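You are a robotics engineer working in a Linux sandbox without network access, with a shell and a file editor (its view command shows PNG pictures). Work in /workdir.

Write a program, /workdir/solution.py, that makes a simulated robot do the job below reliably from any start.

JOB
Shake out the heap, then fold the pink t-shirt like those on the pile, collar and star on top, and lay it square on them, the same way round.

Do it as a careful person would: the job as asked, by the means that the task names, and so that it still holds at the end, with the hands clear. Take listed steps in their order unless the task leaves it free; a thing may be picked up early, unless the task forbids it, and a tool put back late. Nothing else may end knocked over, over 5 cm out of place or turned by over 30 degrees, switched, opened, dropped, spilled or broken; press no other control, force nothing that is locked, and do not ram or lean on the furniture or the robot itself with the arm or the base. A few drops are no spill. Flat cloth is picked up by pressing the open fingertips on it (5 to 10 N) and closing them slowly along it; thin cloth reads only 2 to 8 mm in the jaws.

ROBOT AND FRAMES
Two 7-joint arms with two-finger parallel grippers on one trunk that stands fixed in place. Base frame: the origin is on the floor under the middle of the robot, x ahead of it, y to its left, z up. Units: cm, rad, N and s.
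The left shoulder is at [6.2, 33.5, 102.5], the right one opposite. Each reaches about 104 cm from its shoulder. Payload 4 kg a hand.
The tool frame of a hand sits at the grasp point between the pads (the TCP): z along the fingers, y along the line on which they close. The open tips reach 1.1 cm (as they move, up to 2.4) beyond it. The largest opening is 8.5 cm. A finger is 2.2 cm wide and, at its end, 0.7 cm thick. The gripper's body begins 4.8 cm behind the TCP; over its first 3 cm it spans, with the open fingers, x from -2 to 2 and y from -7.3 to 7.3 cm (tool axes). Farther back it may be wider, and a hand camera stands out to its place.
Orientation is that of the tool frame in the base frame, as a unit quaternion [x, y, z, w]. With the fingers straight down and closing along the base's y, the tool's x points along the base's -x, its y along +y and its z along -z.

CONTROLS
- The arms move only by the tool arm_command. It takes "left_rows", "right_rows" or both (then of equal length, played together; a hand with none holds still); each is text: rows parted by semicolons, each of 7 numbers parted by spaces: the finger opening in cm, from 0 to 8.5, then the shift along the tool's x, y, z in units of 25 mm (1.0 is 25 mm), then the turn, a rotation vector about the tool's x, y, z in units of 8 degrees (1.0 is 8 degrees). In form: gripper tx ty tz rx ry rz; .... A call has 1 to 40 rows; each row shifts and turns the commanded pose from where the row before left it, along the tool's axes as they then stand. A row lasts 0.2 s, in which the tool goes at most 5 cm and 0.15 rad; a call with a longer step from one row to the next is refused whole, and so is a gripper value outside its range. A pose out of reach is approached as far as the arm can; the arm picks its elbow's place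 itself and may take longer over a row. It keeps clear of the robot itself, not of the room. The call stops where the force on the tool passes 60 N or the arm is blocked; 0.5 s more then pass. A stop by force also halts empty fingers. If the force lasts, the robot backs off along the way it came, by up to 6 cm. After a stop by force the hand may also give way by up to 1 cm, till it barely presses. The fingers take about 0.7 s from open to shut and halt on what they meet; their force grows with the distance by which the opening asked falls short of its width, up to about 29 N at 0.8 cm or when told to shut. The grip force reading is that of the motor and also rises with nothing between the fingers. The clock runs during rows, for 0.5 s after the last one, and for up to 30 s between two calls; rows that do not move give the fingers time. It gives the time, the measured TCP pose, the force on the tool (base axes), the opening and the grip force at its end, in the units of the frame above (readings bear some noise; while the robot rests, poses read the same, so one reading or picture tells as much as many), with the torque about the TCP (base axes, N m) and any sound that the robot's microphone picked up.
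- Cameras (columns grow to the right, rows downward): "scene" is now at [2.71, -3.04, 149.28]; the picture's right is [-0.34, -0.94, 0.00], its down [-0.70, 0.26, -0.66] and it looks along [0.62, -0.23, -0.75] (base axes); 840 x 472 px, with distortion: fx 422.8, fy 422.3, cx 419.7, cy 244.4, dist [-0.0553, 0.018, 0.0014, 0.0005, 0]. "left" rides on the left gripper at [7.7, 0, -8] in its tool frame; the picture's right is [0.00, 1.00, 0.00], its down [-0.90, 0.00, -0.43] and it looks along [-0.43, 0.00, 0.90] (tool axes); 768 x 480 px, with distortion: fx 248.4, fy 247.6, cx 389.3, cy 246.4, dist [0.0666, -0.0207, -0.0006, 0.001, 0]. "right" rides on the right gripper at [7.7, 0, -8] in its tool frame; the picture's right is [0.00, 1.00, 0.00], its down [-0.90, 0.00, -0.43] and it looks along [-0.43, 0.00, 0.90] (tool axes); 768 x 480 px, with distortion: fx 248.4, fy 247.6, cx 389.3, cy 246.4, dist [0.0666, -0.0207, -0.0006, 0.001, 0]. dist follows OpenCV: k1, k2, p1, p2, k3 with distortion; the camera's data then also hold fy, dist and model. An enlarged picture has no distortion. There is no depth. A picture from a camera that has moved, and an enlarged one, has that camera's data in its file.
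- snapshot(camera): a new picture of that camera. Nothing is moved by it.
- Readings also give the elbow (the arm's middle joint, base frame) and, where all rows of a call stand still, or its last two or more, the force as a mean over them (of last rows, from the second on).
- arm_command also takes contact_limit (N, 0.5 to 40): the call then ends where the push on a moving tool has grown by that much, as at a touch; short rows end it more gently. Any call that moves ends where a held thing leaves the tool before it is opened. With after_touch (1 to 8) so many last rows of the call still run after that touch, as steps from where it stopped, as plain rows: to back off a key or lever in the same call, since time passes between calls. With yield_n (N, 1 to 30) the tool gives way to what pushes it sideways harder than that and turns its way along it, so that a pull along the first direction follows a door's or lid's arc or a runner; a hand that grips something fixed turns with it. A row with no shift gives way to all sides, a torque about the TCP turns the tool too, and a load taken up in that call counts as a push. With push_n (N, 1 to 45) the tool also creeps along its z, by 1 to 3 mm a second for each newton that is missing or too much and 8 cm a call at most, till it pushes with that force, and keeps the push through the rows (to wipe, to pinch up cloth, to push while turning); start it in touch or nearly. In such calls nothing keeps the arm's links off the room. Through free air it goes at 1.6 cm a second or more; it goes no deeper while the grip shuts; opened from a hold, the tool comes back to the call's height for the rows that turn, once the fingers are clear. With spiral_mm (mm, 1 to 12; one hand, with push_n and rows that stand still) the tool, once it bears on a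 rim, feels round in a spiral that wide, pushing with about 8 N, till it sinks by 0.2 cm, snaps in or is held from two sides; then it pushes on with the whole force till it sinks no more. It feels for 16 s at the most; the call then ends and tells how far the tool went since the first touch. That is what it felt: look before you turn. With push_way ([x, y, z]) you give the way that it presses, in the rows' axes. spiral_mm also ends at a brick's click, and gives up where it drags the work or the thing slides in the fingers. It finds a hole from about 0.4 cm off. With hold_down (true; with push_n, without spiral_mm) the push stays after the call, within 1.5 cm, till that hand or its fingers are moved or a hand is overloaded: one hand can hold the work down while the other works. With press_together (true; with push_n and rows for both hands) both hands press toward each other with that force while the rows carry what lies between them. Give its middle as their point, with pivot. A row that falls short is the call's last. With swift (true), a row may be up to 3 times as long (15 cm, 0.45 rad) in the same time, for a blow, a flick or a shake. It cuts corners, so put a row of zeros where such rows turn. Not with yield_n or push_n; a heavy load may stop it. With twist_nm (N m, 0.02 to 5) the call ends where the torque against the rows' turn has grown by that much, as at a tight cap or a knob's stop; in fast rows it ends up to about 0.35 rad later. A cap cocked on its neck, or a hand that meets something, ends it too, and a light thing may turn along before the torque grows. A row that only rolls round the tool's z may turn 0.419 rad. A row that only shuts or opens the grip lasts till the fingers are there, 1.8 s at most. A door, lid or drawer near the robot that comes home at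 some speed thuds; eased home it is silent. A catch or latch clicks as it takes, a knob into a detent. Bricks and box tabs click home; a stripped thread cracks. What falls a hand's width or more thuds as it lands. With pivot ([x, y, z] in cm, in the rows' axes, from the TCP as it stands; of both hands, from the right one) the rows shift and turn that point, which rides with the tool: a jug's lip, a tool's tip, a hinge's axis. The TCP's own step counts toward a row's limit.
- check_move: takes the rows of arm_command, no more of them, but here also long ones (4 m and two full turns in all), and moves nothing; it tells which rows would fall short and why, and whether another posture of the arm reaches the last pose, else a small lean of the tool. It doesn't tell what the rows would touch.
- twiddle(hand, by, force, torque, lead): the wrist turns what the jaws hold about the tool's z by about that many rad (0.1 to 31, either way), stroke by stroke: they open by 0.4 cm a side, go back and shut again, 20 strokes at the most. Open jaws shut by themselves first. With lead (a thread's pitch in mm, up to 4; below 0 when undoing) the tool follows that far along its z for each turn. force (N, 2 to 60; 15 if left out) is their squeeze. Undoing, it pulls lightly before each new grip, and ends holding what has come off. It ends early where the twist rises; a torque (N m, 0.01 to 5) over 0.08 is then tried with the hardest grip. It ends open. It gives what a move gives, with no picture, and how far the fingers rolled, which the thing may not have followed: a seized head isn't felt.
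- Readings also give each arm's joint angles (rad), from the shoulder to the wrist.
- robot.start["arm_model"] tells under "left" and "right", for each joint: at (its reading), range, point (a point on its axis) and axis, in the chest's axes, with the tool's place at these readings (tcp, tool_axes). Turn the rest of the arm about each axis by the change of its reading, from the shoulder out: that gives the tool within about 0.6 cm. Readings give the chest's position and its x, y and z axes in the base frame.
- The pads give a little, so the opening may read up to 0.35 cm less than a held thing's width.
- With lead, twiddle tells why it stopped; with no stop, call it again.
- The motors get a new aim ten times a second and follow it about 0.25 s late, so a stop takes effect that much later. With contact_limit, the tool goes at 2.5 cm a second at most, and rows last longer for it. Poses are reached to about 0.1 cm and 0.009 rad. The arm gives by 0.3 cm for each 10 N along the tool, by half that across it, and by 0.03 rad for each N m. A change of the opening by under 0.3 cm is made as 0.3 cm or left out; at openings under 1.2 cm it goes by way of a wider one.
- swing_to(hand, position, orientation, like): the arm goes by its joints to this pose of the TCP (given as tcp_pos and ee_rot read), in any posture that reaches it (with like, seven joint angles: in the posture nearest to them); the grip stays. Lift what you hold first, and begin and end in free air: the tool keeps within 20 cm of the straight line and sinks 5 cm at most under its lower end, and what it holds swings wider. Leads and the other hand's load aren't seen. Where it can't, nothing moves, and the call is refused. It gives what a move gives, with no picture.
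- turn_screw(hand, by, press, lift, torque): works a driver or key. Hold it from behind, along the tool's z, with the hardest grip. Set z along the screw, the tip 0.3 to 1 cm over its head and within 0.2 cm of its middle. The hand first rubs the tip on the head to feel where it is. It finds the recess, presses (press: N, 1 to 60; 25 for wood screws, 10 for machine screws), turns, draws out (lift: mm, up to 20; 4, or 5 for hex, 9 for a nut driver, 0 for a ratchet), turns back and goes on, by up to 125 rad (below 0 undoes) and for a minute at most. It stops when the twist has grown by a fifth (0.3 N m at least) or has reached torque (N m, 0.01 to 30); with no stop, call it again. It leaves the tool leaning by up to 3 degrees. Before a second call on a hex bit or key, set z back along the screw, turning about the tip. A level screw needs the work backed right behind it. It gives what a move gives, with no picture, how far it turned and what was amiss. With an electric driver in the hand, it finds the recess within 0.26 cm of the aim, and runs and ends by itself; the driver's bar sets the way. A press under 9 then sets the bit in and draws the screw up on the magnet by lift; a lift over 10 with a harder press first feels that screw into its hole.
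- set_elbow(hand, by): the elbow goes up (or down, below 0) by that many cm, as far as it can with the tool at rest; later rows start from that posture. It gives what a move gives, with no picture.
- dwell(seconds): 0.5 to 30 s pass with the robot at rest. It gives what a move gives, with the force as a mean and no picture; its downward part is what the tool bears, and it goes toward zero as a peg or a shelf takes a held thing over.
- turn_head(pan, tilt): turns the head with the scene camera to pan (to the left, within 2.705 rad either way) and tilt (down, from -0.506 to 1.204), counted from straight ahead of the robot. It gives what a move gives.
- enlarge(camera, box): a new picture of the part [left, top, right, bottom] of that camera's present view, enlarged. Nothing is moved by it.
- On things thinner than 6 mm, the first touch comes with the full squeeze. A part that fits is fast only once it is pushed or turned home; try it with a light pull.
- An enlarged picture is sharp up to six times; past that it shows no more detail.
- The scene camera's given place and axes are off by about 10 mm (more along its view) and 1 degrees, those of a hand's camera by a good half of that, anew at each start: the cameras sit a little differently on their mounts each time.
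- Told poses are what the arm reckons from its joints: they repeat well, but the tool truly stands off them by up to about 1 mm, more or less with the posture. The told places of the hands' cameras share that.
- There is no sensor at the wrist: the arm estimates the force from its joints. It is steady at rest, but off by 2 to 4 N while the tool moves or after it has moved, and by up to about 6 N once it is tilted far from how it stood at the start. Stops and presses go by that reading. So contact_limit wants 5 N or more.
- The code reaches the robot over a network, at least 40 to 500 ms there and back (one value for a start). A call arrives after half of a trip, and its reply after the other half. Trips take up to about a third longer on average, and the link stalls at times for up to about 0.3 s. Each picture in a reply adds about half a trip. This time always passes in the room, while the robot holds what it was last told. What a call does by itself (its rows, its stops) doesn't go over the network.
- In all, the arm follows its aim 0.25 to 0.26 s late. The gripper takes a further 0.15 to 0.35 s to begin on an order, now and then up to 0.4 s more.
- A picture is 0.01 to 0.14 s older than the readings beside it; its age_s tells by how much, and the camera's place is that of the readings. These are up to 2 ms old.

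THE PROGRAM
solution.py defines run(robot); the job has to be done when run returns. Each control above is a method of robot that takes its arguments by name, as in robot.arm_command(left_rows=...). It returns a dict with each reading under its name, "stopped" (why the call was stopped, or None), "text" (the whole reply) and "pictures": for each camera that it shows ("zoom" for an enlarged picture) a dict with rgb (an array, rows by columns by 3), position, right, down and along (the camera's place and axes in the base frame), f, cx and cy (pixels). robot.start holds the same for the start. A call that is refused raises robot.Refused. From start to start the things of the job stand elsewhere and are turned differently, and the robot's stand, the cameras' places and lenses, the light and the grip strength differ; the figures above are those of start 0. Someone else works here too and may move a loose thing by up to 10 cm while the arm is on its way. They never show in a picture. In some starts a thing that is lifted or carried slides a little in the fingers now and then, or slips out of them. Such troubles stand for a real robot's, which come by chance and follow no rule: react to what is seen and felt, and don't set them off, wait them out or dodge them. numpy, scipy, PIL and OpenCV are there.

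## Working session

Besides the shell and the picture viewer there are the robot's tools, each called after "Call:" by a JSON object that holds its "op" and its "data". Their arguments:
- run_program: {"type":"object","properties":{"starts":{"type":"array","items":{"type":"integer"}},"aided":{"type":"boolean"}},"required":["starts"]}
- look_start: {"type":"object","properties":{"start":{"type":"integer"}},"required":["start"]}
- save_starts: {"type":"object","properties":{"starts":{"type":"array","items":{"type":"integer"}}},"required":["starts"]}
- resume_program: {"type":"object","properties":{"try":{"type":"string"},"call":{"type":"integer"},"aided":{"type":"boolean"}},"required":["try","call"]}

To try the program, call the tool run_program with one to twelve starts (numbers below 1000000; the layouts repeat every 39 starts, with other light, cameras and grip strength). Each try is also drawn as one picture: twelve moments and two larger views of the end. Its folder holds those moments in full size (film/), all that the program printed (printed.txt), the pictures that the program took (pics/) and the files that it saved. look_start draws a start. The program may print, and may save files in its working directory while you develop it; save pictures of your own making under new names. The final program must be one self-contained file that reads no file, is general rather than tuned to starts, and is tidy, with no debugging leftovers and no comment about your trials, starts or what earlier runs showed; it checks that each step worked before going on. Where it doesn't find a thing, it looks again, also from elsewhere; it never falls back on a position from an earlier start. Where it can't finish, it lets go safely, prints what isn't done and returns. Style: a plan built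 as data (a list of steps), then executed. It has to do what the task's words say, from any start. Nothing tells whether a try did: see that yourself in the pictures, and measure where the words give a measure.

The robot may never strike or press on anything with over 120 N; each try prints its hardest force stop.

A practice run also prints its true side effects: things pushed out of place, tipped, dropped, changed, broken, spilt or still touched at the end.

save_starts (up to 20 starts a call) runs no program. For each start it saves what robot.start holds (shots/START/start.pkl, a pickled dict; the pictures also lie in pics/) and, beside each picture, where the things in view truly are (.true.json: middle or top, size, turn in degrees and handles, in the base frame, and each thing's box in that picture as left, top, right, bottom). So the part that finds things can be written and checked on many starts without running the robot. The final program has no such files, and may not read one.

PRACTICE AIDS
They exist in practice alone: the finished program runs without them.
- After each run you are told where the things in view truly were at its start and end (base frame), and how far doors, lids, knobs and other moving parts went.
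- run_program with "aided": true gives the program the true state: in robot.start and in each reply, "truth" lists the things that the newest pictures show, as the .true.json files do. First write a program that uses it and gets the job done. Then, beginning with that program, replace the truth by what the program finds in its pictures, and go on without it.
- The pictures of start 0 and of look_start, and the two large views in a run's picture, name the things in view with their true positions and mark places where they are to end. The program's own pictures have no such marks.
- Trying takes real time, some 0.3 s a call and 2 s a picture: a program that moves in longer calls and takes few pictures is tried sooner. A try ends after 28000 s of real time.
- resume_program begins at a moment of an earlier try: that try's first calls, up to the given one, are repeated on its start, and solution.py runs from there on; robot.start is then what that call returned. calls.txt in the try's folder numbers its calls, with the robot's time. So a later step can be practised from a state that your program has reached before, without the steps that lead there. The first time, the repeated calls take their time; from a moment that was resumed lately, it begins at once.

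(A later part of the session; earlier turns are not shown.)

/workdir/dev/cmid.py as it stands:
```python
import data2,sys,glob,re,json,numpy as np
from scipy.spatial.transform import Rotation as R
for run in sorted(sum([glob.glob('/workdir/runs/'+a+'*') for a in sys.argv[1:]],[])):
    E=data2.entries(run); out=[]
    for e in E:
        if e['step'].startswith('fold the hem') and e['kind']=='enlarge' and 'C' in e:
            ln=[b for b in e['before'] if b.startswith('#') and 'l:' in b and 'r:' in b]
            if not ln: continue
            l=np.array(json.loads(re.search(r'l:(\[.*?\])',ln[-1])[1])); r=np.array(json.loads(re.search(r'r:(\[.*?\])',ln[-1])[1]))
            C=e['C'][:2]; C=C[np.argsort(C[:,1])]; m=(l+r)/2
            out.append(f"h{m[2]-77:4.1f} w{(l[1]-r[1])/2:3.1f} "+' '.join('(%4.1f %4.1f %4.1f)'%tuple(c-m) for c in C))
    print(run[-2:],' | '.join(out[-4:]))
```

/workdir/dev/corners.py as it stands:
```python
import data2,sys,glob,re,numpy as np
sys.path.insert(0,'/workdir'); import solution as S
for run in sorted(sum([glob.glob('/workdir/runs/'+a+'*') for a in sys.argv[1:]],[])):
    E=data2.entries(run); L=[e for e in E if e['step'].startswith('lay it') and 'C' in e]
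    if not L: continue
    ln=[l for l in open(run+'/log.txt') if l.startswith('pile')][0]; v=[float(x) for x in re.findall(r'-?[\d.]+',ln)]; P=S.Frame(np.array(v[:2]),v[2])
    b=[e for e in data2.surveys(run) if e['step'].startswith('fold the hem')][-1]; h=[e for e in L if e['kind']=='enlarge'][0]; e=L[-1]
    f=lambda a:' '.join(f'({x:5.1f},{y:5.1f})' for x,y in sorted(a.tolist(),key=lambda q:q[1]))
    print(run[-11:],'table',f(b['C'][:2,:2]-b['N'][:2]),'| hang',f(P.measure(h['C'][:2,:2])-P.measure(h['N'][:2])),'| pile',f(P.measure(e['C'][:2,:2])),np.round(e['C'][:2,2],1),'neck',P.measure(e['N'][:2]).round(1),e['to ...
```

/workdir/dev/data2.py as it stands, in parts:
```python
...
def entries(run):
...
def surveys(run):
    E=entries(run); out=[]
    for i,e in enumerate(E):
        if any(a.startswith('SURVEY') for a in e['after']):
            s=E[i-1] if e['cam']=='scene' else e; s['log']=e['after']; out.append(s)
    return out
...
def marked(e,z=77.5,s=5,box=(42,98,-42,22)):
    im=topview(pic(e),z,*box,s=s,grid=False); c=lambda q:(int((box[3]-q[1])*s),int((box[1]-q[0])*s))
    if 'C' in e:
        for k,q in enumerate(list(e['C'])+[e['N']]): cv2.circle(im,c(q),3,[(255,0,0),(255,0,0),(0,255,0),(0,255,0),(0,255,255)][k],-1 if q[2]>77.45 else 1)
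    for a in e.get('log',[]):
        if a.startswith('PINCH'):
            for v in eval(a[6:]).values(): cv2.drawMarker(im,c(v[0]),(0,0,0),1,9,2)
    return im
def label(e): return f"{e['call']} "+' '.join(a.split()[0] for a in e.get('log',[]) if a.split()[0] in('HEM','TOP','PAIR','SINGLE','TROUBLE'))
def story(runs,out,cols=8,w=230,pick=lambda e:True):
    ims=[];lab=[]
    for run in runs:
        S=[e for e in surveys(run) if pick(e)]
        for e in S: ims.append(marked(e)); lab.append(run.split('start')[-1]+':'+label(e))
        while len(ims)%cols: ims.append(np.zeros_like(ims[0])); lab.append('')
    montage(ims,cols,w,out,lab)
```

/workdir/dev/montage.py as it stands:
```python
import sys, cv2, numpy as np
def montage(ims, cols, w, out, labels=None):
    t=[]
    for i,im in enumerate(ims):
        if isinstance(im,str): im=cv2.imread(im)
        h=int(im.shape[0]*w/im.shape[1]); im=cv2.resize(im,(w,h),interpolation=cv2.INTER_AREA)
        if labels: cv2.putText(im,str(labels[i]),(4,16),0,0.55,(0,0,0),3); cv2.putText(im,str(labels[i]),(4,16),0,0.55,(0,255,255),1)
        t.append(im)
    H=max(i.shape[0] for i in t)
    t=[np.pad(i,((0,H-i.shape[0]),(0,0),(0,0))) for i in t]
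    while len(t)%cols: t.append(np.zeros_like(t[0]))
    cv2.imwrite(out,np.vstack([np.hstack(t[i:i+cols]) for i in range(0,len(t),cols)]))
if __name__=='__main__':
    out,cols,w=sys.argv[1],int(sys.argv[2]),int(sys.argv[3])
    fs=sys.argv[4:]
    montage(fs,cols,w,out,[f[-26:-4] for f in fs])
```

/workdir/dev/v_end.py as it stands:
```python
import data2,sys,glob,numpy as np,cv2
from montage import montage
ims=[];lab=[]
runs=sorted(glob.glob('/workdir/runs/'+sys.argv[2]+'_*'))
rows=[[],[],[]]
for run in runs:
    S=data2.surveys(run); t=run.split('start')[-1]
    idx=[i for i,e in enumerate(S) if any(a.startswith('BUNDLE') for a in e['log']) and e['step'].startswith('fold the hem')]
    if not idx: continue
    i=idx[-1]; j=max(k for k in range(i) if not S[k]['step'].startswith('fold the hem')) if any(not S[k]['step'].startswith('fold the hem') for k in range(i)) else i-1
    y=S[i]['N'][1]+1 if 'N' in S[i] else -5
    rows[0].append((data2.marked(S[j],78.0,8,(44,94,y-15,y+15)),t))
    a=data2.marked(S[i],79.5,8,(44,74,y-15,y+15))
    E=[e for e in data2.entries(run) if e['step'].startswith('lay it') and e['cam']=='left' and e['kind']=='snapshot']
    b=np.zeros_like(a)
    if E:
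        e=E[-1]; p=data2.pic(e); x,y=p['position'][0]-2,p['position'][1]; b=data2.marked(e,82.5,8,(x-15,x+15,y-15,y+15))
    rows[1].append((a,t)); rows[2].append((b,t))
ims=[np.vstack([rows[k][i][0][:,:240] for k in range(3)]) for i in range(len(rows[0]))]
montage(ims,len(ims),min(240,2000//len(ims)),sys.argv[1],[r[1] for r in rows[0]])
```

```bash
cd /workdir/dev; python corners.py 012; python cmid.py 012; python v_end.py ../view/end012.png 012; for r in ../runs/012_*; do echo $r; grep -h "^NEAT\|^BUNDLE\|TROUBLE" $r/log.txt | uniq | cut -c1-200 | head -8; done
```

```text
012_start49 table (  3.2, -4.2) (  3.3,  3.7) | hang ( -3.1, -4.7) ( -3.4,  4.6) | pile (  5.5, -7.8) (  7.2,  4.8) [82.5 82.6] neck [11.9 -0.7] 84.6
012_start51 table (  3.8, -0.9) (  0.7,  2.8) | hang ( -1.9, -1.9) ( -2.0,  8.1) | pile (  7.3, -3.3) (  8.5,  7.1) [81.8 82.8] neck [10.2 -2.1] 85.0
012_start52 table (  3.9, -5.0) (  3.3,  0.1) | hang ( -3.1, -1.3) ( -3.4,  0.7) | pile (  5.2, -1.2) (  3.8,  0.6) [81.6 81.9] neck [10.3 -0.7] 85.0
012_start53 table (  2.7, -1.8) (  2.0,  2.1) | hang ( -4.5, -2.7) ( -3.7,  5.5) | pile (  6.0, -2.6) (  7.2,  6.5) [81.8 82.7] neck [11.9 -0.5] 84.7
012_start54 table ( -1.5, -9.0) ( -0.9, -2.5) | hang ( -0.2, -7.5) ( -2.6, -1.0) | pile (  8.4, -4.7) (  6.6,  2.0) [81.8 82.6] neck [5.9 3. ] 85.4
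012_start55 table (  3.9, -0.4) (  3.5,  4.0) | hang ( -3.2, -0.9) ( -0.4,  5.5) | pile (  4.6, -2.1) (  7.7,  6.7) [81.8 82. ] neck [10.8 -1.2] 84.6
012_start56 table (  3.5, -4.8) (  3.1,  0.3) | hang ( -2.2, -2.0) ( -4.1,  0.2) | pile (  5.7, -1.4) (  3.7,  0.6) [81.3 81.9] neck [7.7 0.3] 85.5
47 
48 
49 h17.9 w6.6 (-3.6 -2.3 -6.5) (-4.1  4.3 -5.6) | h11.2 w4.9 (-1.7 -2.9 -8.2) (-2.5  2.5 -8.0) | h 9.0 w6.8 (-0.1 -3.4 -6.0) (-1.3  3.1 -7.6) | h 5.1 w9.2 (-0.3 -4.6 -3.1) (-0.4  3.4 -4.4)
50 
51 h17.8 w6.3 (-0.5 -1.4 -2.4) ( 2.2  0.9 -2.5) | h10.7 w4.5 (-1.6 -0.5 -4.6) ( 0.7  0.8 -2.5) | h 8.5 w6.4 (-0.9 -0.7 -6.9) (-2.3  0.8 -4.4) | h 5.0 w8.8 ( 0.9 -0.9 -4.4) (-2.2  2.4 -4.5)
52 h17.3 w5.5 ( 0.6 -3.2 -0.9) ( 2.5  0.8 -1.5) | h10.6 w5.6 ( 0.1 -3.4 -1.0) ( 1.4  0.7 -0.3) | h 7.7 w5.8 (-0.1 -3.8 -1.2) ( 0.6  0.7 -0.1) | h 4.9 w6.2 (-0.0 -4.2 -1.4) (-0.3  0.2 -0.3)
53 h17.8 w6.9 (-0.7 -1.4 -2.9) ( 1.6  0.8 -4.0) | h11.2 w5.1 (-1.2 -1.3 -5.7) ( 2.1  0.2 -4.2) | h 9.0 w7.1 (-2.7 -1.8 -7.6) (-3.0  1.2 -7.6) | h 5.0 w9.5 (-1.9 -1.9 -4.5) (-2.6  2.0 -4.5)
54 h17.2 w6.0 ( 0.4 -3.6  1.5) ( 2.4 -0.5 -0.9) | h10.6 w6.3 (-1.5 -4.8  0.8) (-0.7 -0.3 -0.6) | h 7.7 w6.4 (-1.6 -5.1  0.4) (-1.1 -0.6 -1.0) | h 5.0 w6.7 (-1.8 -5.5  0.2) (-1.5 -1.1 -1.2)
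55 h17.8 w7.3 ( 3.0  0.2 -3.7) ( 0.8  0.7 -3.3) | h10.7 w5.6 (-1.8  1.1 -5.7) ( 1.8  1.2 -3.5) | h 8.4 w7.5 (-1.5 -0.2 -6.0) (-0.9  2.6 -5.7) | h 4.9 w9.9 (-0.5 -0.9 -4.1) (-0.6  3.3 -3.9)
56 h17.3 w5.4 (-0.0 -3.8 -0.4) ( 2.6 -0.1 -0.5) | h10.7 w5.6 (-0.4 -4.2 -0.6) ( 0.4 -0.0  0.7) | h 7.8 w5.8 (-0.4 -4.4 -0.8) (-1.1  0.2 -0.4) | h 5.0 w6.3 (-0.5 -5.2 -0.9) (-1.6 -0.2 -1.2)
57 
58 h17.5 w4.7 ( 0.6 -2.1 -1.3) ( 1.7  1.0 -1.5) | h10.8 w4.7 (-0.1 -2.0 -1.1) ( 0.6  1.0 -0.5) | h 7.9 w4.9 (-0.3 -2.3 -1.4) ( 0.3  0.8 -0.8) | h 5.1 w5.5 (-0.4 -3.2 -1.6) (-0.7 -0.3 -1.7)
../runs/012_start47
TROUBLE back to spreading from fold the right side in
../runs/012_start48
../runs/012_start49
BUNDLE [22.52, 0.04] -0.15 18.8 -1.6 0.95 43.1
BUNDLE [12.69, -0.35] -1.26 -2.2 0.0 0.97 22.6
NEAT? rise 3.87 edges 1.11 size 0.0 0.6 sticks 0.74 star [3.98, -0.1] centre [0.84, 0.65] turn -0.89
../runs/012_start50
TROUBLE a hand has no cloth in it
TROUBLE no part of the shirt lies on the table
../runs/012_start51
BUNDLE [22.37, 0.37] 1.06 19.1 -1.6 0.94 42.7
BUNDLE [12.04, 0.11] 0.69 -1.9 -0.1 0.97 21.9
NEAT? rise 3.45 edges 1.02 size -0.4 -0.1 sticks 0.39 star [1.4, -1.04] centre [-0.14, -0.03] turn -4.1
../runs/012_start52
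TROUBLE a hand has no cloth in it
BUNDLE [22.31, -0.08] -1.23 18.3 -2.5 0.92 42.3
BUNDLE [12.45, 0.24] -0.54 -1.7 -1.7 0.97 22.5
NEAT? rise 3.64 edges 1.67 size 0.0 -1.8 sticks 0.21 star [2.53, 0.65] centre [0.09, 0.03] turn 3.73
../runs/012_start53
BUNDLE [22.13, -0.03] -0.13 18.7 -0.6 0.94 42.3
BUNDLE [12.23, 0.16] -0.07 -1.3 -0.3 0.97 22.6
NEAT? rise 3.82 edges 0.79 size 0.4 0.8 sticks 0.29 star [2.14, -0.54] centre [0.4, 0.07] turn 1.14
../runs/012_start54
TROUBLE a hand has no cloth in it
BUNDLE [22.71, -0.92] -3.8 19.0 -2.0 0.94 43.1
BUNDLE [11.28, -0.81] -3.61 -0.6 0.4 0.9 21.4
NEAT? rise 3.57 edges 2.98 size 1.1 0.6 sticks 0.27 star [-3.42, 0.73] centre [-1.56, 0.07] turn 5.51
../runs/012_start55
TROUBLE a hand has no cloth in it
BUNDLE [22.18, 0.59] 0.63 18.5 -1.0 0.95 42.4
BUNDLE [12.01, 0.54] -3.13 -1.7 0.7 0.96 22.2
NEAT? rise 3.37 edges 0.83 size 0.1 -0.5 sticks 0.28 star [2.34, 0.12] centre [0.07, -0.52] turn 0.3
../runs/012_start56
BUNDLE [22.1, -0.03] -0.62 18.7 -3.1 0.95 42.2
BUNDLE [12.53, 0.26] 1.22 -1.1 -1.5 0.97 23.0
NEAT? rise 4.02 edges 1.39 size -0.5 -0.8 sticks 1.03 star [1.93, -0.28] centre [-0.35, 0.5] turn 2.59
../runs/012_start57
../runs/012_start58
BUNDLE [22.37, 0.03] -0.79 18.2 -2.1 0.9 42.4
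TROUBLE an arm stopped on its way, or the cloth slipped
BUNDLE [12.37, 0.02] 1.83 -1.3 -0.9 0.89 22.7
TROUBLE back to spreading from fold the hem to the collarTraceback (most recent call last):
  File "/workdir/dev/v_end.py", line 19, in <module>
    ims=[np.vstack([rows[k][i][0][:,:240] for k in range(3)]) for i in range(len(rows[0]))]
         ~~~~~~~~~^^^^^^^^^^^^^^^^^^^^^^^^^^^^^^^^^^^^^^^^^^^
    return _nx.concatenate(arrs, 0, dtype=dtype, casting=casting)
           ~~~~~~~~~~~~~~~^^^^^^^^^^^^^^^^^^^^^^^^^^^^^^^^^^^^^^^
ValueError: all the input array dimensions except for the concatenation axis must match exactly, but along dimension 1, the array at index 0 has size 240 and the array at index 2 has size 239
```

```bash
cd /workdir/dev && sed -i 's/rows\[k\]\[i\]\[0\]\[:,:240\]/rows[k][i][0][:,:238]/' v_end.py && python v_end.py ../view/end012.png 012 && python - <<'E'
import data2,cv2,numpy as np
from montage import montage
ims=[];lab=[]
for r in ('52','56','54','53'):
    E=[e for e in data2.entries('/workdir/runs/012_start'+r) if e['kind']=='enlarge' and (e['step'].startswith('fold the hem') or e['step'].startswith('lay it'))]
    E=E[-6:]
    for e in E[:4]:
        im=cv2.imread(e['file']); h,w=im.shape[:2]; ims.append(im[int(h*.15):int(h*.78),int(w*.47):int(w*.85)]); lab.append(r+':'+str(e['call']))
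    for e in E[4:]:
        im=cv2.imread(e['file']); h,w=im.shape[:2]; ims.append(im[int(h*.05):int(h*.68),int(w*.2):int(w*.58)]); lab.append(r+':'+str(e['call']))
montage(ims,6,330,'../view/mid.png',lab)
E
```

```text
(no output)
```

View /workdir/view/end012.png

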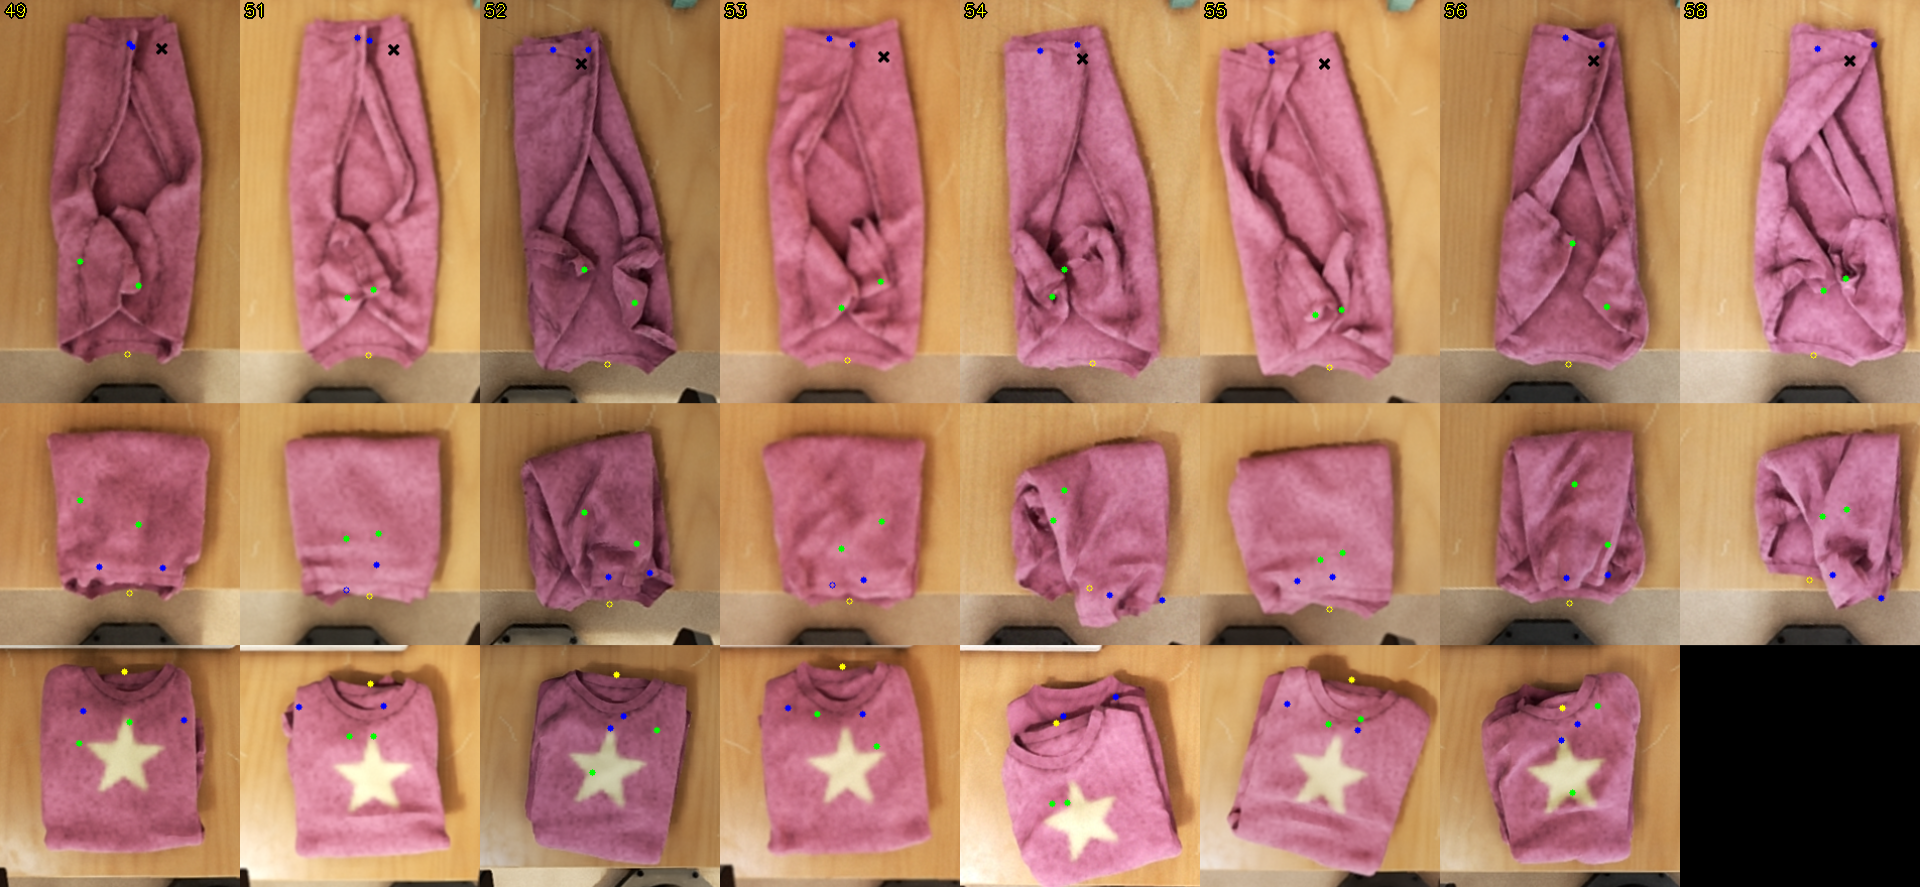

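View /workdir/view/mid.png

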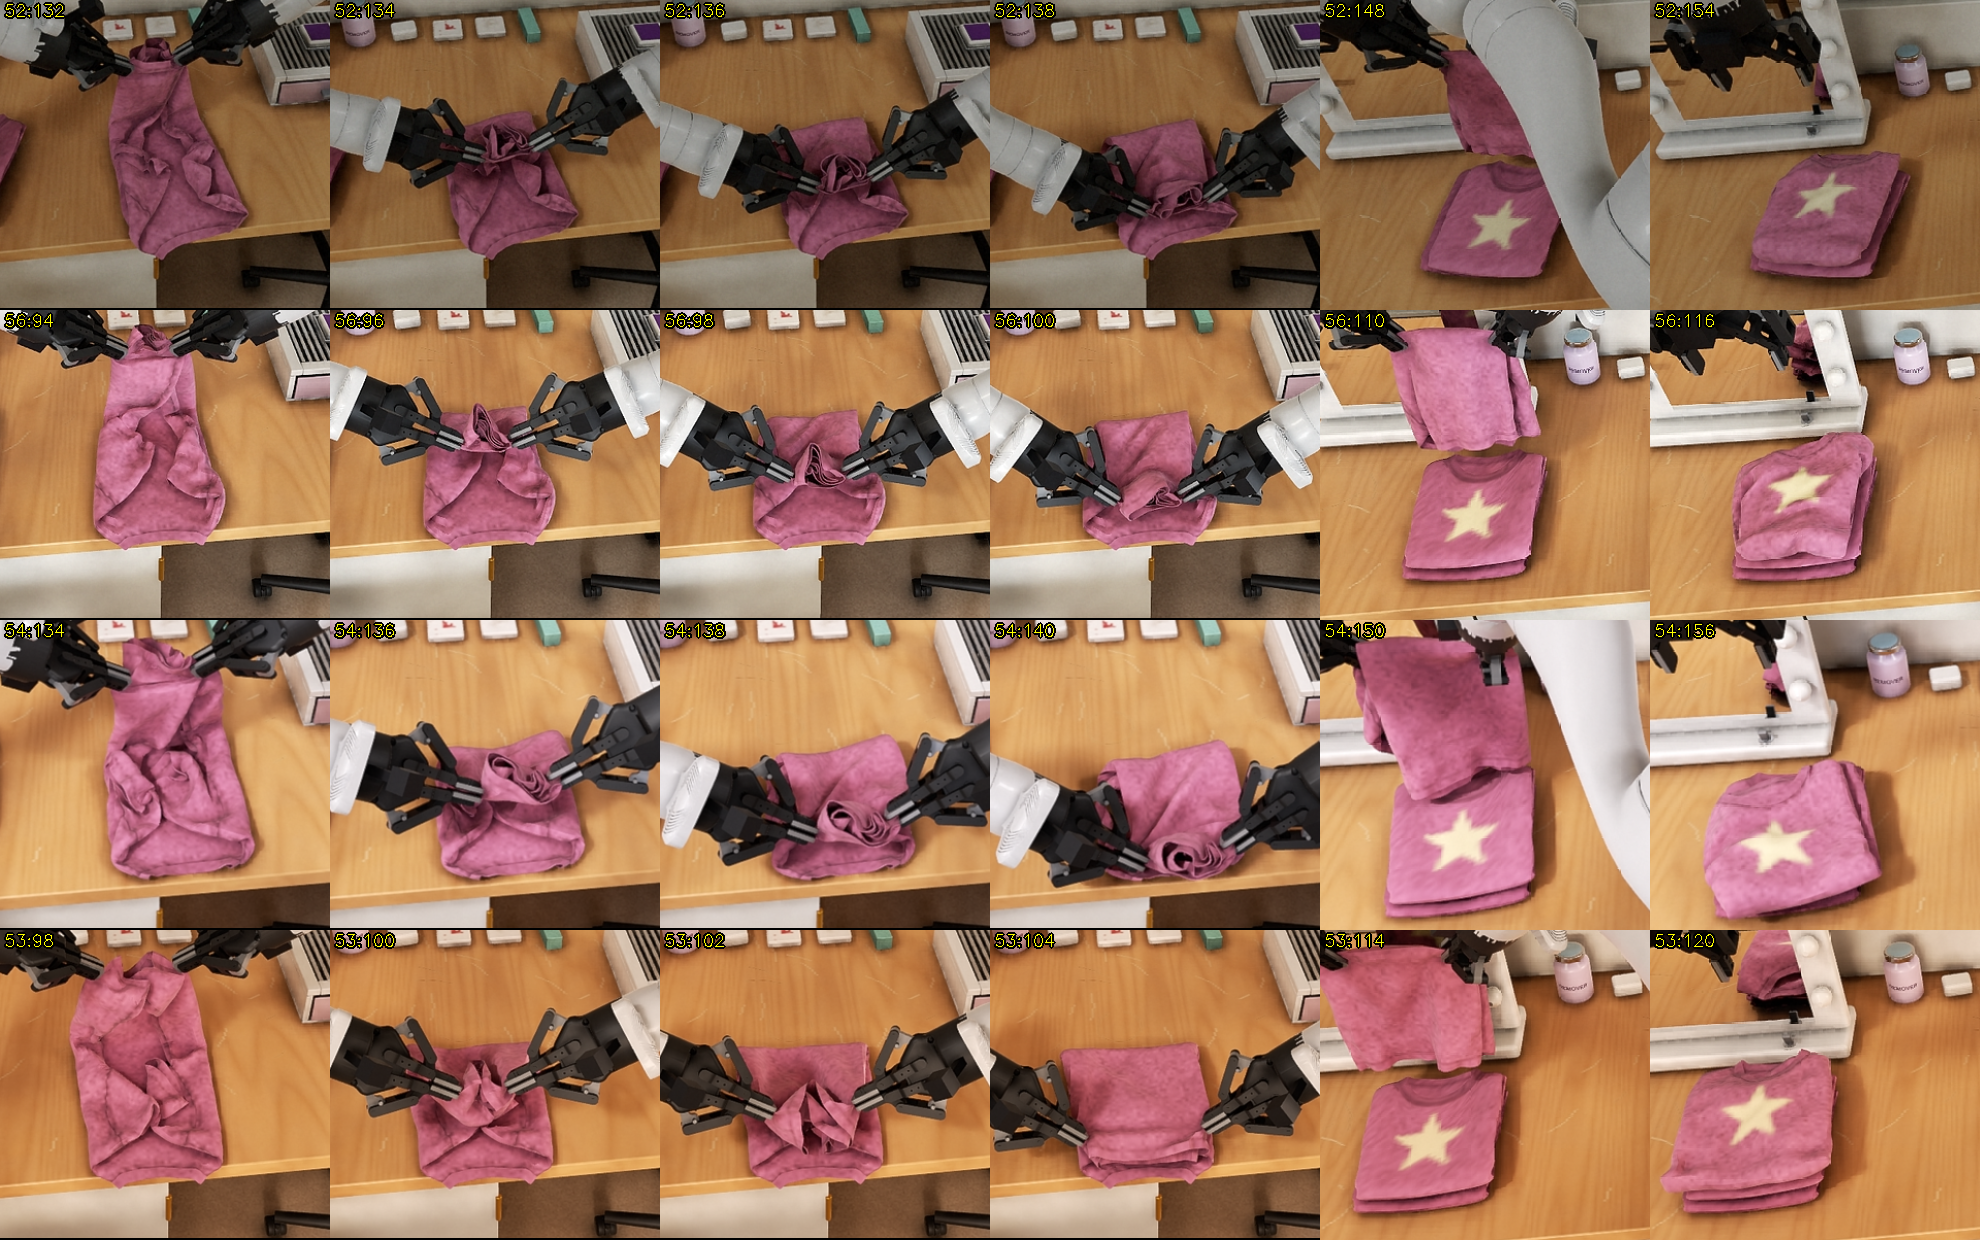

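```bash
cd /workdir/dev
for r in 52 55; do echo == $r; grep -n "^pile\|^STEP\|TROUBLE\|MISSED\|TWIST" ../runs/012_start$r/log.txt | cut -c1-150; done; python - <<'E'
import data2
data2.story(['/workdir/runs/012_start%d'%n for n in (50,48,57,47)],'../view/story.png',cols=11,w=180)
E
```

```text
== 52
1:STEP find the pile and the heap 0.0
32:pile [66.03, 23.4] 5.13 21.8 18.8 80.58 star [-2.42, -0.19] 36.75
39:STEP shake out the heap 28.8
52:STEP shake out the heap 44.8
65:STEP spread it face down 61.4
84:STEP spread it face down 79.9
103:STEP spread it face down 101.0
122:STEP spread it face down 119.9
141:STEP spread it face down 139.1
157:STEP spread it face down 156.6
176:STEP spread it face down 177.0
197:STEP spread it face down 195.9
220:STEP turn the right corner in 218.4
235:STEP turn the left corner in 229.3
250:STEP fold the right side in 239.3
255:TROUBLE a hand has no cloth in it
268:STEP fold the right side in 248.6
293:STEP fold the left side in 261.7
312:STEP fold the hem to the collar 271.3
341:STEP lay it on the pile 296.4
348:pile [64.98, 25.01] -10.76 22.2 20.2 80.6 star [-2.95, -0.72] 36.75
362:pile [65.08, 25.03] -7.04 22.2 18.4 84.24 star [-0.53, -0.07] 35.62
367:STEP take the hands away 320.4
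== 55
1:STEP find the pile and the heap 0.0
32:pile [64.92, 22.59] -0.37 21.7 18.7 80.89 star [-2.38, -0.24] 38.25
39:STEP shake out the heap 27.6
52:STEP shake out the heap 43.4
65:STEP spread it face down 60.0
85:STEP spread it face down 79.9
105:STEP spread it face down 105.1
126:STEP spread it face down 128.7
148:STEP spread it face down 148.6
171:STEP turn the right corner in 175.0
186:STEP turn the left corner in 186.2
191:TROUBLE a hand has no cloth in it
204:STEP turn the left corner in 194.1
207:   MISSED 1.1 {'left': [83.8, 4.1, 79.4], 'right': [49.7, -45.1, 111.3]} []
220:STEP fold the right side in 203.6
245:STEP fold the left side in 215.5
269:STEP fold the hem to the collar 227.1
272:   MISSED 1.16 {'left': [80.1, 6.3, 91.7], 'right': [85.2, -12.0, 79.4]} []
299:STEP lay it on the pile 252.2
306:pile [64.76, 24.97] -17.77 22.0 20.4 80.91 star [-3.03, -0.99] 38.06
320:pile [64.67, 24.45] -17.47 22.1 19.9 84.28 star [-0.76, -0.34] 38.06
325:STEP take the hands away 277.6
```

View /workdir/view/story.png

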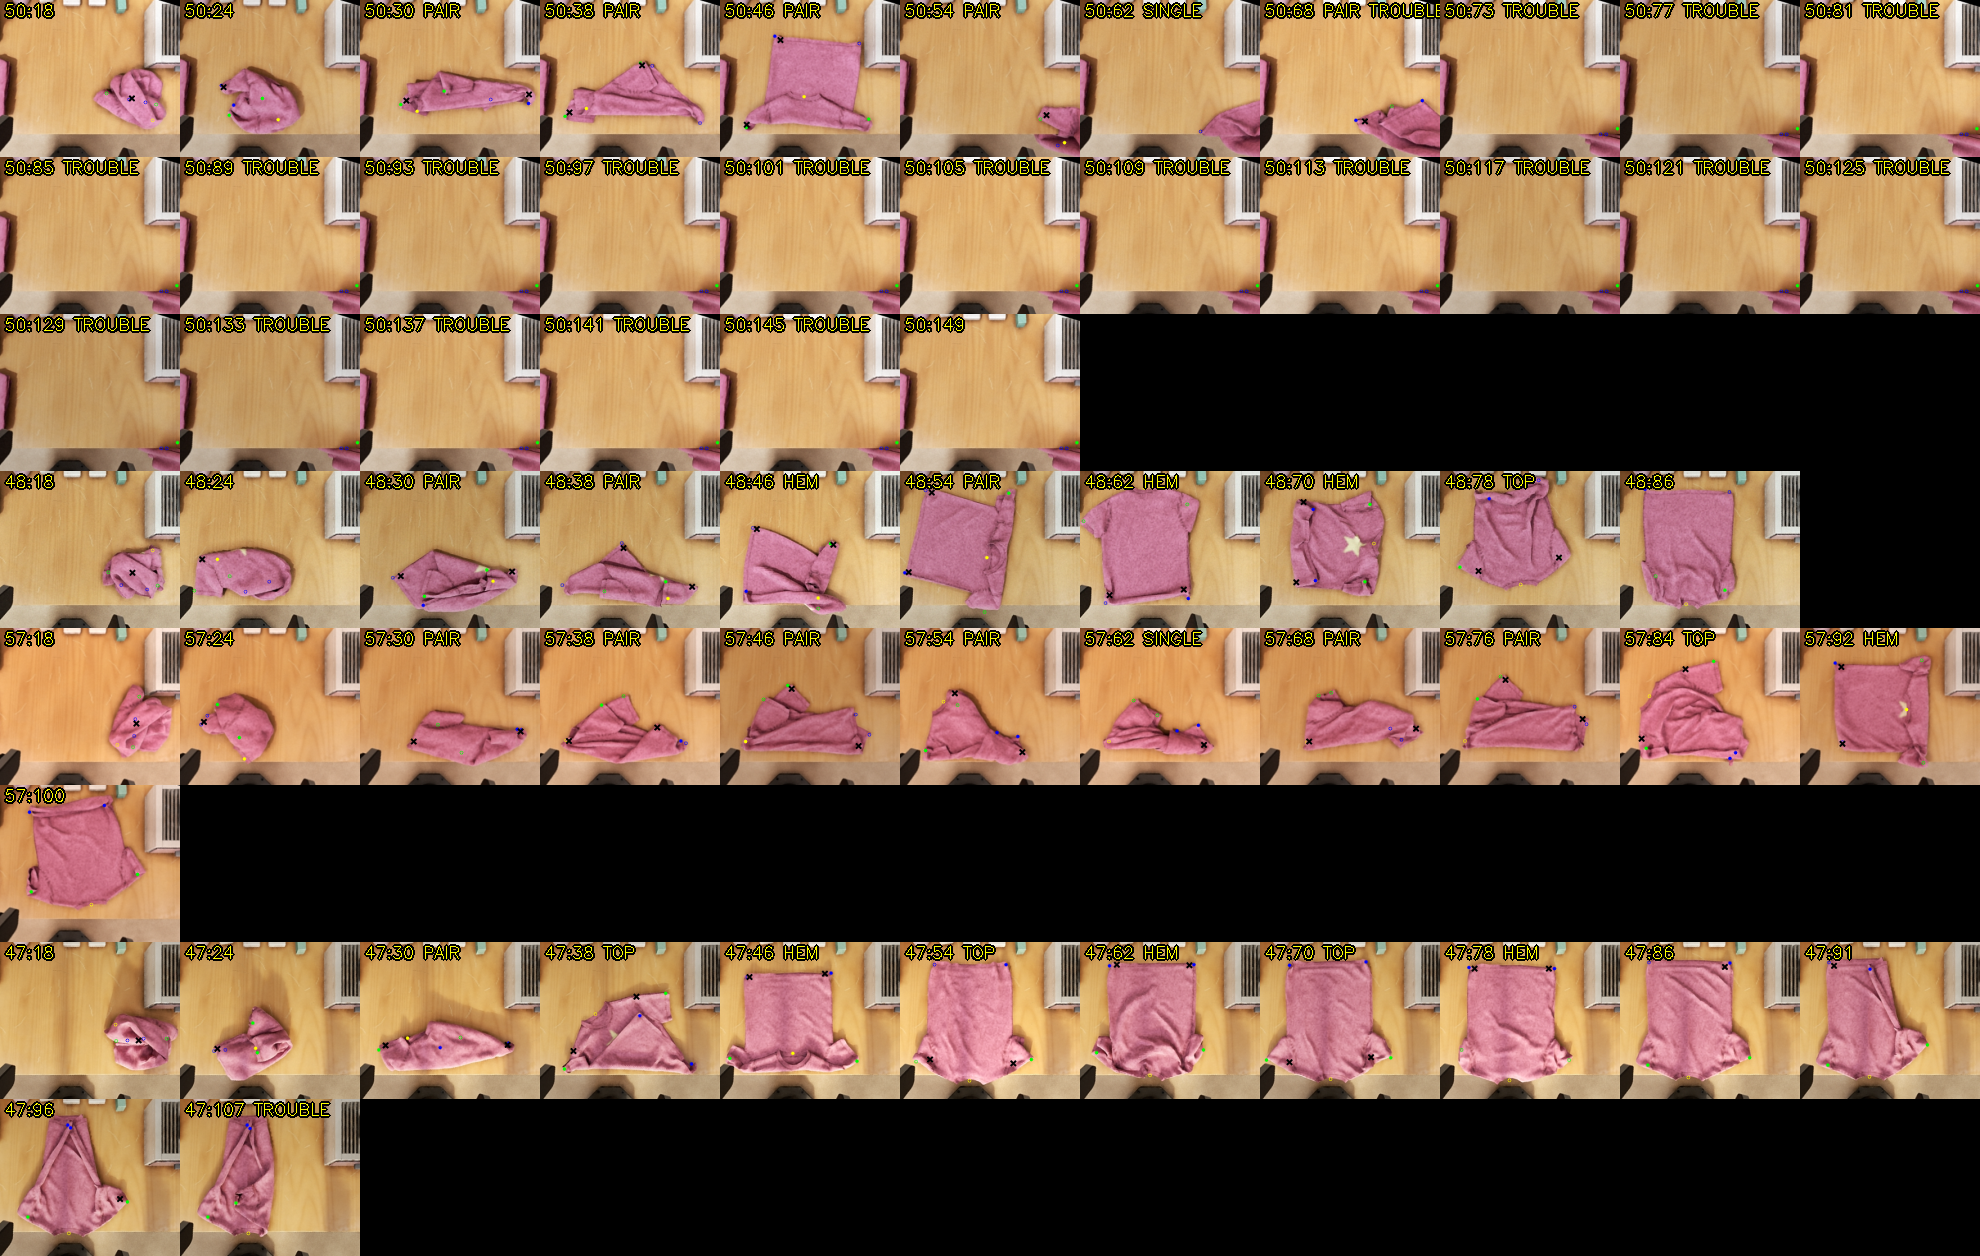

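```bash
cd /workdir/dev && python - <<'E'
import data2,cv2,numpy as np
from montage import montage
ims=[];lab=[]
for r in ('52','55'):
    S=data2.surveys('/workdir/runs/012_start'+r)
    for e in S: ims.append(data2.marked(e,80.5,4,(45,95,-35,45))); lab.append(r+':'+data2.label(e)+e['step'][:14])
montage(ims,8,245,'../view/pile.png',lab)
E
```

```text
(no output)
```

View /workdir/view/pile.png

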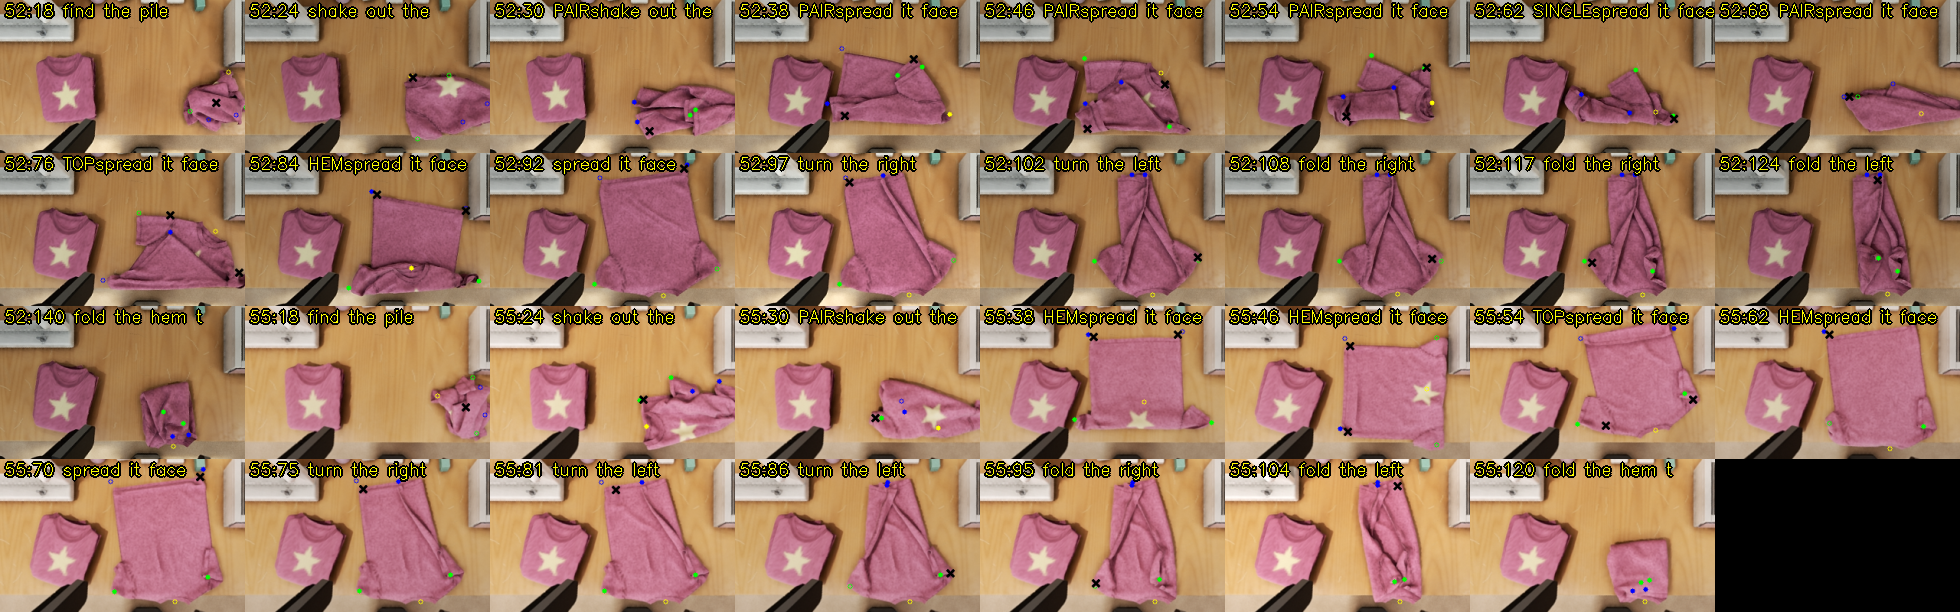

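```bash
cd /workdir/runs; sed -n '/#4[5-9] \|SURVEY/,$p' 012_start50/log.txt | grep -v "^  [TP]" | sed -n '28,62p' | cut -c1-260; echo; grep -v "^  [TP]\|^#" 012_start47/log.txt | sed -n '12,90p' | cut -c1-220
```

```text
SURVEY 582.0 [54.0, -36.25] [76.0, 13.25]
STEP spread it face down 90.5
SHOWS 1 1.0 3.24 179.79
SHOWS 3 1.0 3.48 -149.87
PAIR False [(-1.2, 'corners')]
PINCH {'left': ([58.0, 11.6], [0.16, 0.06, -0.98], 21), 'right': ([74.7, -14.2], [0.15, 0.09, -0.98], 31)}
#40 t=95.4 n=14 real=28  l:[57.87, 11.71, 79.82] g0.3 F[0.3, 1.6, 6.7] q[0.684, -0.684] r:[74.67, -14.77, 79.74] g0.41 F[-0.8, 2.7, 4.3] q[0.998, 0.199]
#41 t=97.7 n=7 real=31  l:[62.96, 8.31, 125.64] g0.3 F[-2.2, 3.8, 3.1] q[1.564, -0.112] r:[63.12, -19.23, 125.49] g0.22 F[-2.1, 0.9, -0.6] q[1.477, -0.024]
#42 t=103.7 n=12 real=50  l:[63.14, 12.93, 125.64] g0.3 F[-0.7, 2.2, 2.6] q[1.587, -0.03] r:[63.21, -30.6, 125.56] g0.22 F[-1.6, 1.5, -2.0] q[1.543, 0.204]
SPAN 41.75
#43 t=106.7 n=6 real=28  l:[63.1, 12.95, 125.73] g0.3 F[-1.3, 0.6, 3.1] q[1.602, -0.028] r:[63.12, -29.57, 125.57] g0.22 F[-1.8, 1.7, -1.6] q[1.532, 0.178]
HANG 36.25 False
#45 t=113.5 n=27 real=68  l:[57.69, -3.68, 116.37] g8.51 F[-1.4, 2.7, 2.3] q[1.333, -0.379] r:[49.65, -45.24, 111.45] g8.51 F[-1.9, 0.0, -1.2] q[1.201, 0.824]
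SURVEY 1047.88 [51.25, -32.0] [85.25, 13.5]
FLAT? 0.5 neck 1.9 off [-25.43, -20.45] -104.98 long 33.33 top -2.81 sleeves -24.23 15.61 narrowest 0.0
STEP spread it face down 113.5
SHOWS 1 1.0 0.5 -96.29
hem 0 inf
hem 2.5 inf
hem 5 inf
SHOWS 3 1.0 2.17 -35.94
PAIR True [(-1.2, 'corners')]
PINCH {'left': ([83.8, 0.5], [0.35, -0.46, -0.82], -53), 'right': ([53.5, 12.5], [0.01, 0.34, -0.94], -91)}
#48 t=120.8 n=16 real=48  l:[83.04, 2.0, 79.76] g0.22 F[-2.8, 2.7, 7.1] q[0.71, 0.862] r:[54.17, 11.4, 79.81] g0.52 F[1.3, 2.3, 7.4] q[0.909, -1.644]
#49 t=124.7 n=9 real=70  l:[63.01, 9.29, 125.66] g0.22 F[-1.3, -0.3, 2.6] q[1.536, -0.112] r:[63.11, -20.08, 125.45] g0.48 F[-3.1, 2.1, -2.1] q[1.515, -0.079]
#50 t=127.3 n=13 real=48 stopped in row 5 (right hand): the force on the tool changed by as muc l:[62.97, 9.87, 125.69] g0.22 F[-0.4, -1.7, 3.3] q[1.56, -0.105] r:[62.96, -23.38, 125.49] g0.48 F[-2.3, 5.0, -3.3] q[1.518, -0.003]
SPAN 31.73
#51 t=130.1 n=6 real=61  l:[63.03, 10.73, 125.79] g0.22 F[0.1, -2.0, 2.4] q[1.62, -0.082] r:[63.17, -21.74, 125.76] g0.48 F[-3.5, 4.4, -1.2] q[1.529, -0.023]
HANG 32.0 False
#53 t=137.7 n=27 real=193  l:[57.62, -3.65, 116.25] g8.51 F[-0.3, 2.9, 4.7] q[1.33, -0.394] r:[50.1, -45.24, 111.13] g8.51 F[-0.5, 1.2, -1.3] q[1.173, 0.796]
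SURVEY 474.94 [40.0, -60.0] [60.0, -26.0]
STEP spread it face down 137.7
SHOWS 1 1.0 2.55 73.05
SHOWS 3 1.0 2.29 142.24
PAIR False [(-1.2, 'corners')]

STEP shake out the heap 43.2
PINCH {'right': ([59.9, 8.7], [0.13, 0.32, -0.94], 68)}
HANG 55.5 False
SURVEY 510.62 [52.5, -32.5] [69.75, 15.0]
STEP spread it face down 59.7
SHOWS 1 1.0 3.5 -172.73
SHOWS 3 1.0 1.57 178.92
PAIR False [(-1.2, 'corners')]
PINCH {'left': ([61.1, 12.9], [0.17, -0.02, -0.98], -6), 'right': ([61.3, -30.4], [0.17, 0.01, -0.98], 3)}
SPAN 43.04
HANG 34.75 False
SURVEY 847.56 [51.25, -33.5] [80.0, 13.5]
STEP spread it face down 78.0
SHOWS 1 1.0 1.76 179.36
SHOWS 3 1.0 0.28 -138.75
top 15.0 0.49
TOP False [(np.float64(1.9), 'shoulders')]
PINCH {'left': ([59.1, 10.1], [0.14, 0.1, -0.98], 35), 'right': ([78.6, -12.2], [0.29, 0.18, -0.94], 31)}
SPAN 29.15
HANG 43.0 True
SURVEY 1178.12 [51.75, -26.75] [87.25, 19.75]
FLAT? 0.23 neck 2.2 off [-5.33, 1.1] 12.81 long 36.22 top -1.26 sleeves -17.67 28.06 narrowest 0.0
STEP spread it face down 98.0
SHOWS 1 0.62 0.23 1.5
hem 0 0.79
SHOWS 3 0.62 2.2 26.09
HEM True [(2.0, 'hem')]
PINCH {'left': ([85.4, 11.5], [0.48, -0.13, -0.87], -16), 'right': ([86.7, -15.3], [0.49, 0.11, -0.87], 13)}
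SPAN 21.79
HANG 46.75 False
SURVEY 1298.0 [47.75, -24.75] [91.25, 17.25]
FLAT? 1.06 neck 0.7 off [-1.95, -0.37] -0.13 long 43.01 top 0.5 sleeves -21.46 20.54 narrowest 27.6
STEP spread it face down 121.4
SHOWS 1 0.62 1.06 -1.1
hem 0 1.35
SHOWS 3 0.62 0.65 -1.93
top 15.0 0.15
TOP True [(0.5, 'hem'), (np.float64(1.9), 'shoulders')]
PINCH {'left': ([56.1, 11.3], [0.17, -0.03, -0.98], -9), 'right': ([54.8, -18.2], [0.17, 0.01, -0.98], 3)}
SPAN 25.51
HANG 34.0 False
SURVEY 1276.88 [48.75, -21.5] [90.5, 17.5]
FLAT? 0.29 neck 0.96 off [-1.82, -0.57] -1.65 long 41.69 top 0.18 sleeves -18.68 20.17 narrowest 30.0
STEP spread it face down 139.6
SHOWS 1 0.62 0.29 -0.05
hem 0 1.05
SHOWS 3 0.62 1.14 9.46
top 15.0 0.15
HEM True [(2.0, 'hem'), (np.float64(0.4), 'shoulders')]
PINCH {'left': ([89.9, 9.0], [0.55, -0.16, -0.82], -16), 'right': ([89.7, -16.8], [0.49, 0.1, -0.87], 11)}
SPAN 23.42
HANG 47.25 False
SURVEY 1338.25 [48.25, -24.25] [91.75, 19.25]
FLAT? 0.58 neck 0.33 off [-1.16, 0.85] 1.44 long 43.21 top 0.28 sleeves -21.29 22.26 narrowest 28.4
STEP spread it face down 164.1
SHOWS 1 0.62 0.58 1.22
hem 0 1.45
SHOWS 3 0.62 0.55 2.88
top 15.0 0.12
TOP True [(0.5, 'hem'), (np.float64(1.9), 'shoulders')]
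PINCH {'left': ([55.1, 11.6], [0.17, -0.03, -0.98], -9), 'right': ([57.0, -17.4], [0.17, 0.05, -0.98], 18)}
SPAN 29.84
HANG 31.75 False
SURVEY 1285.44 [47.5, -24.5] [90.25, 15.25]
FLAT? 0.3 neck 1.92 off [-2.59, -0.56] -0.81 long 42.01 top -0.17 sleeves -21.39 18.36 narrowest 30.1
STEP spread it face down 183.3
SHOWS 1 0.62 0.3 -1.99
hem 0 0.78
SHOWS 3 0.62 1.63 -10.06
top 15.0 0.15
HEM True [(2.0, 'hem'), (np.float64(0.4), 'shoulders')]
PINCH {'left': ([88.4, 9.7], [0.48, -0.14, -0.87], -16), 'right': ([88.4, -16.6], [0.49, 0.1, -0.87], 12)}
SPAN 26.17
HANG 45.25 False
SURVEY 1300.44 [48.75, -24.0] [91.75, 16.0]
FLAT? 0.38 neck 0.25 off [-0.79, 0.22] -0.37 long 42.88 top 0.25 sleeves -21.44 18.55 narrowest 29.8
EDGES left [9.5, 9.6, 8.4, 7.1, 6.1, 6.2, 6.2, 6.5, 6.5, 6.7, 7.0, 6.8] 42.6 [0.3, 0.8]
EDGES right [7.9, 13.0, 12.4, 10.4, 6.7, 6.6, 6.4, 6.3, 6.3, 6.6, 6.8, 6.5] 42.6 [0.3, 0.8]
STEP turn the right corner in 207.4
```

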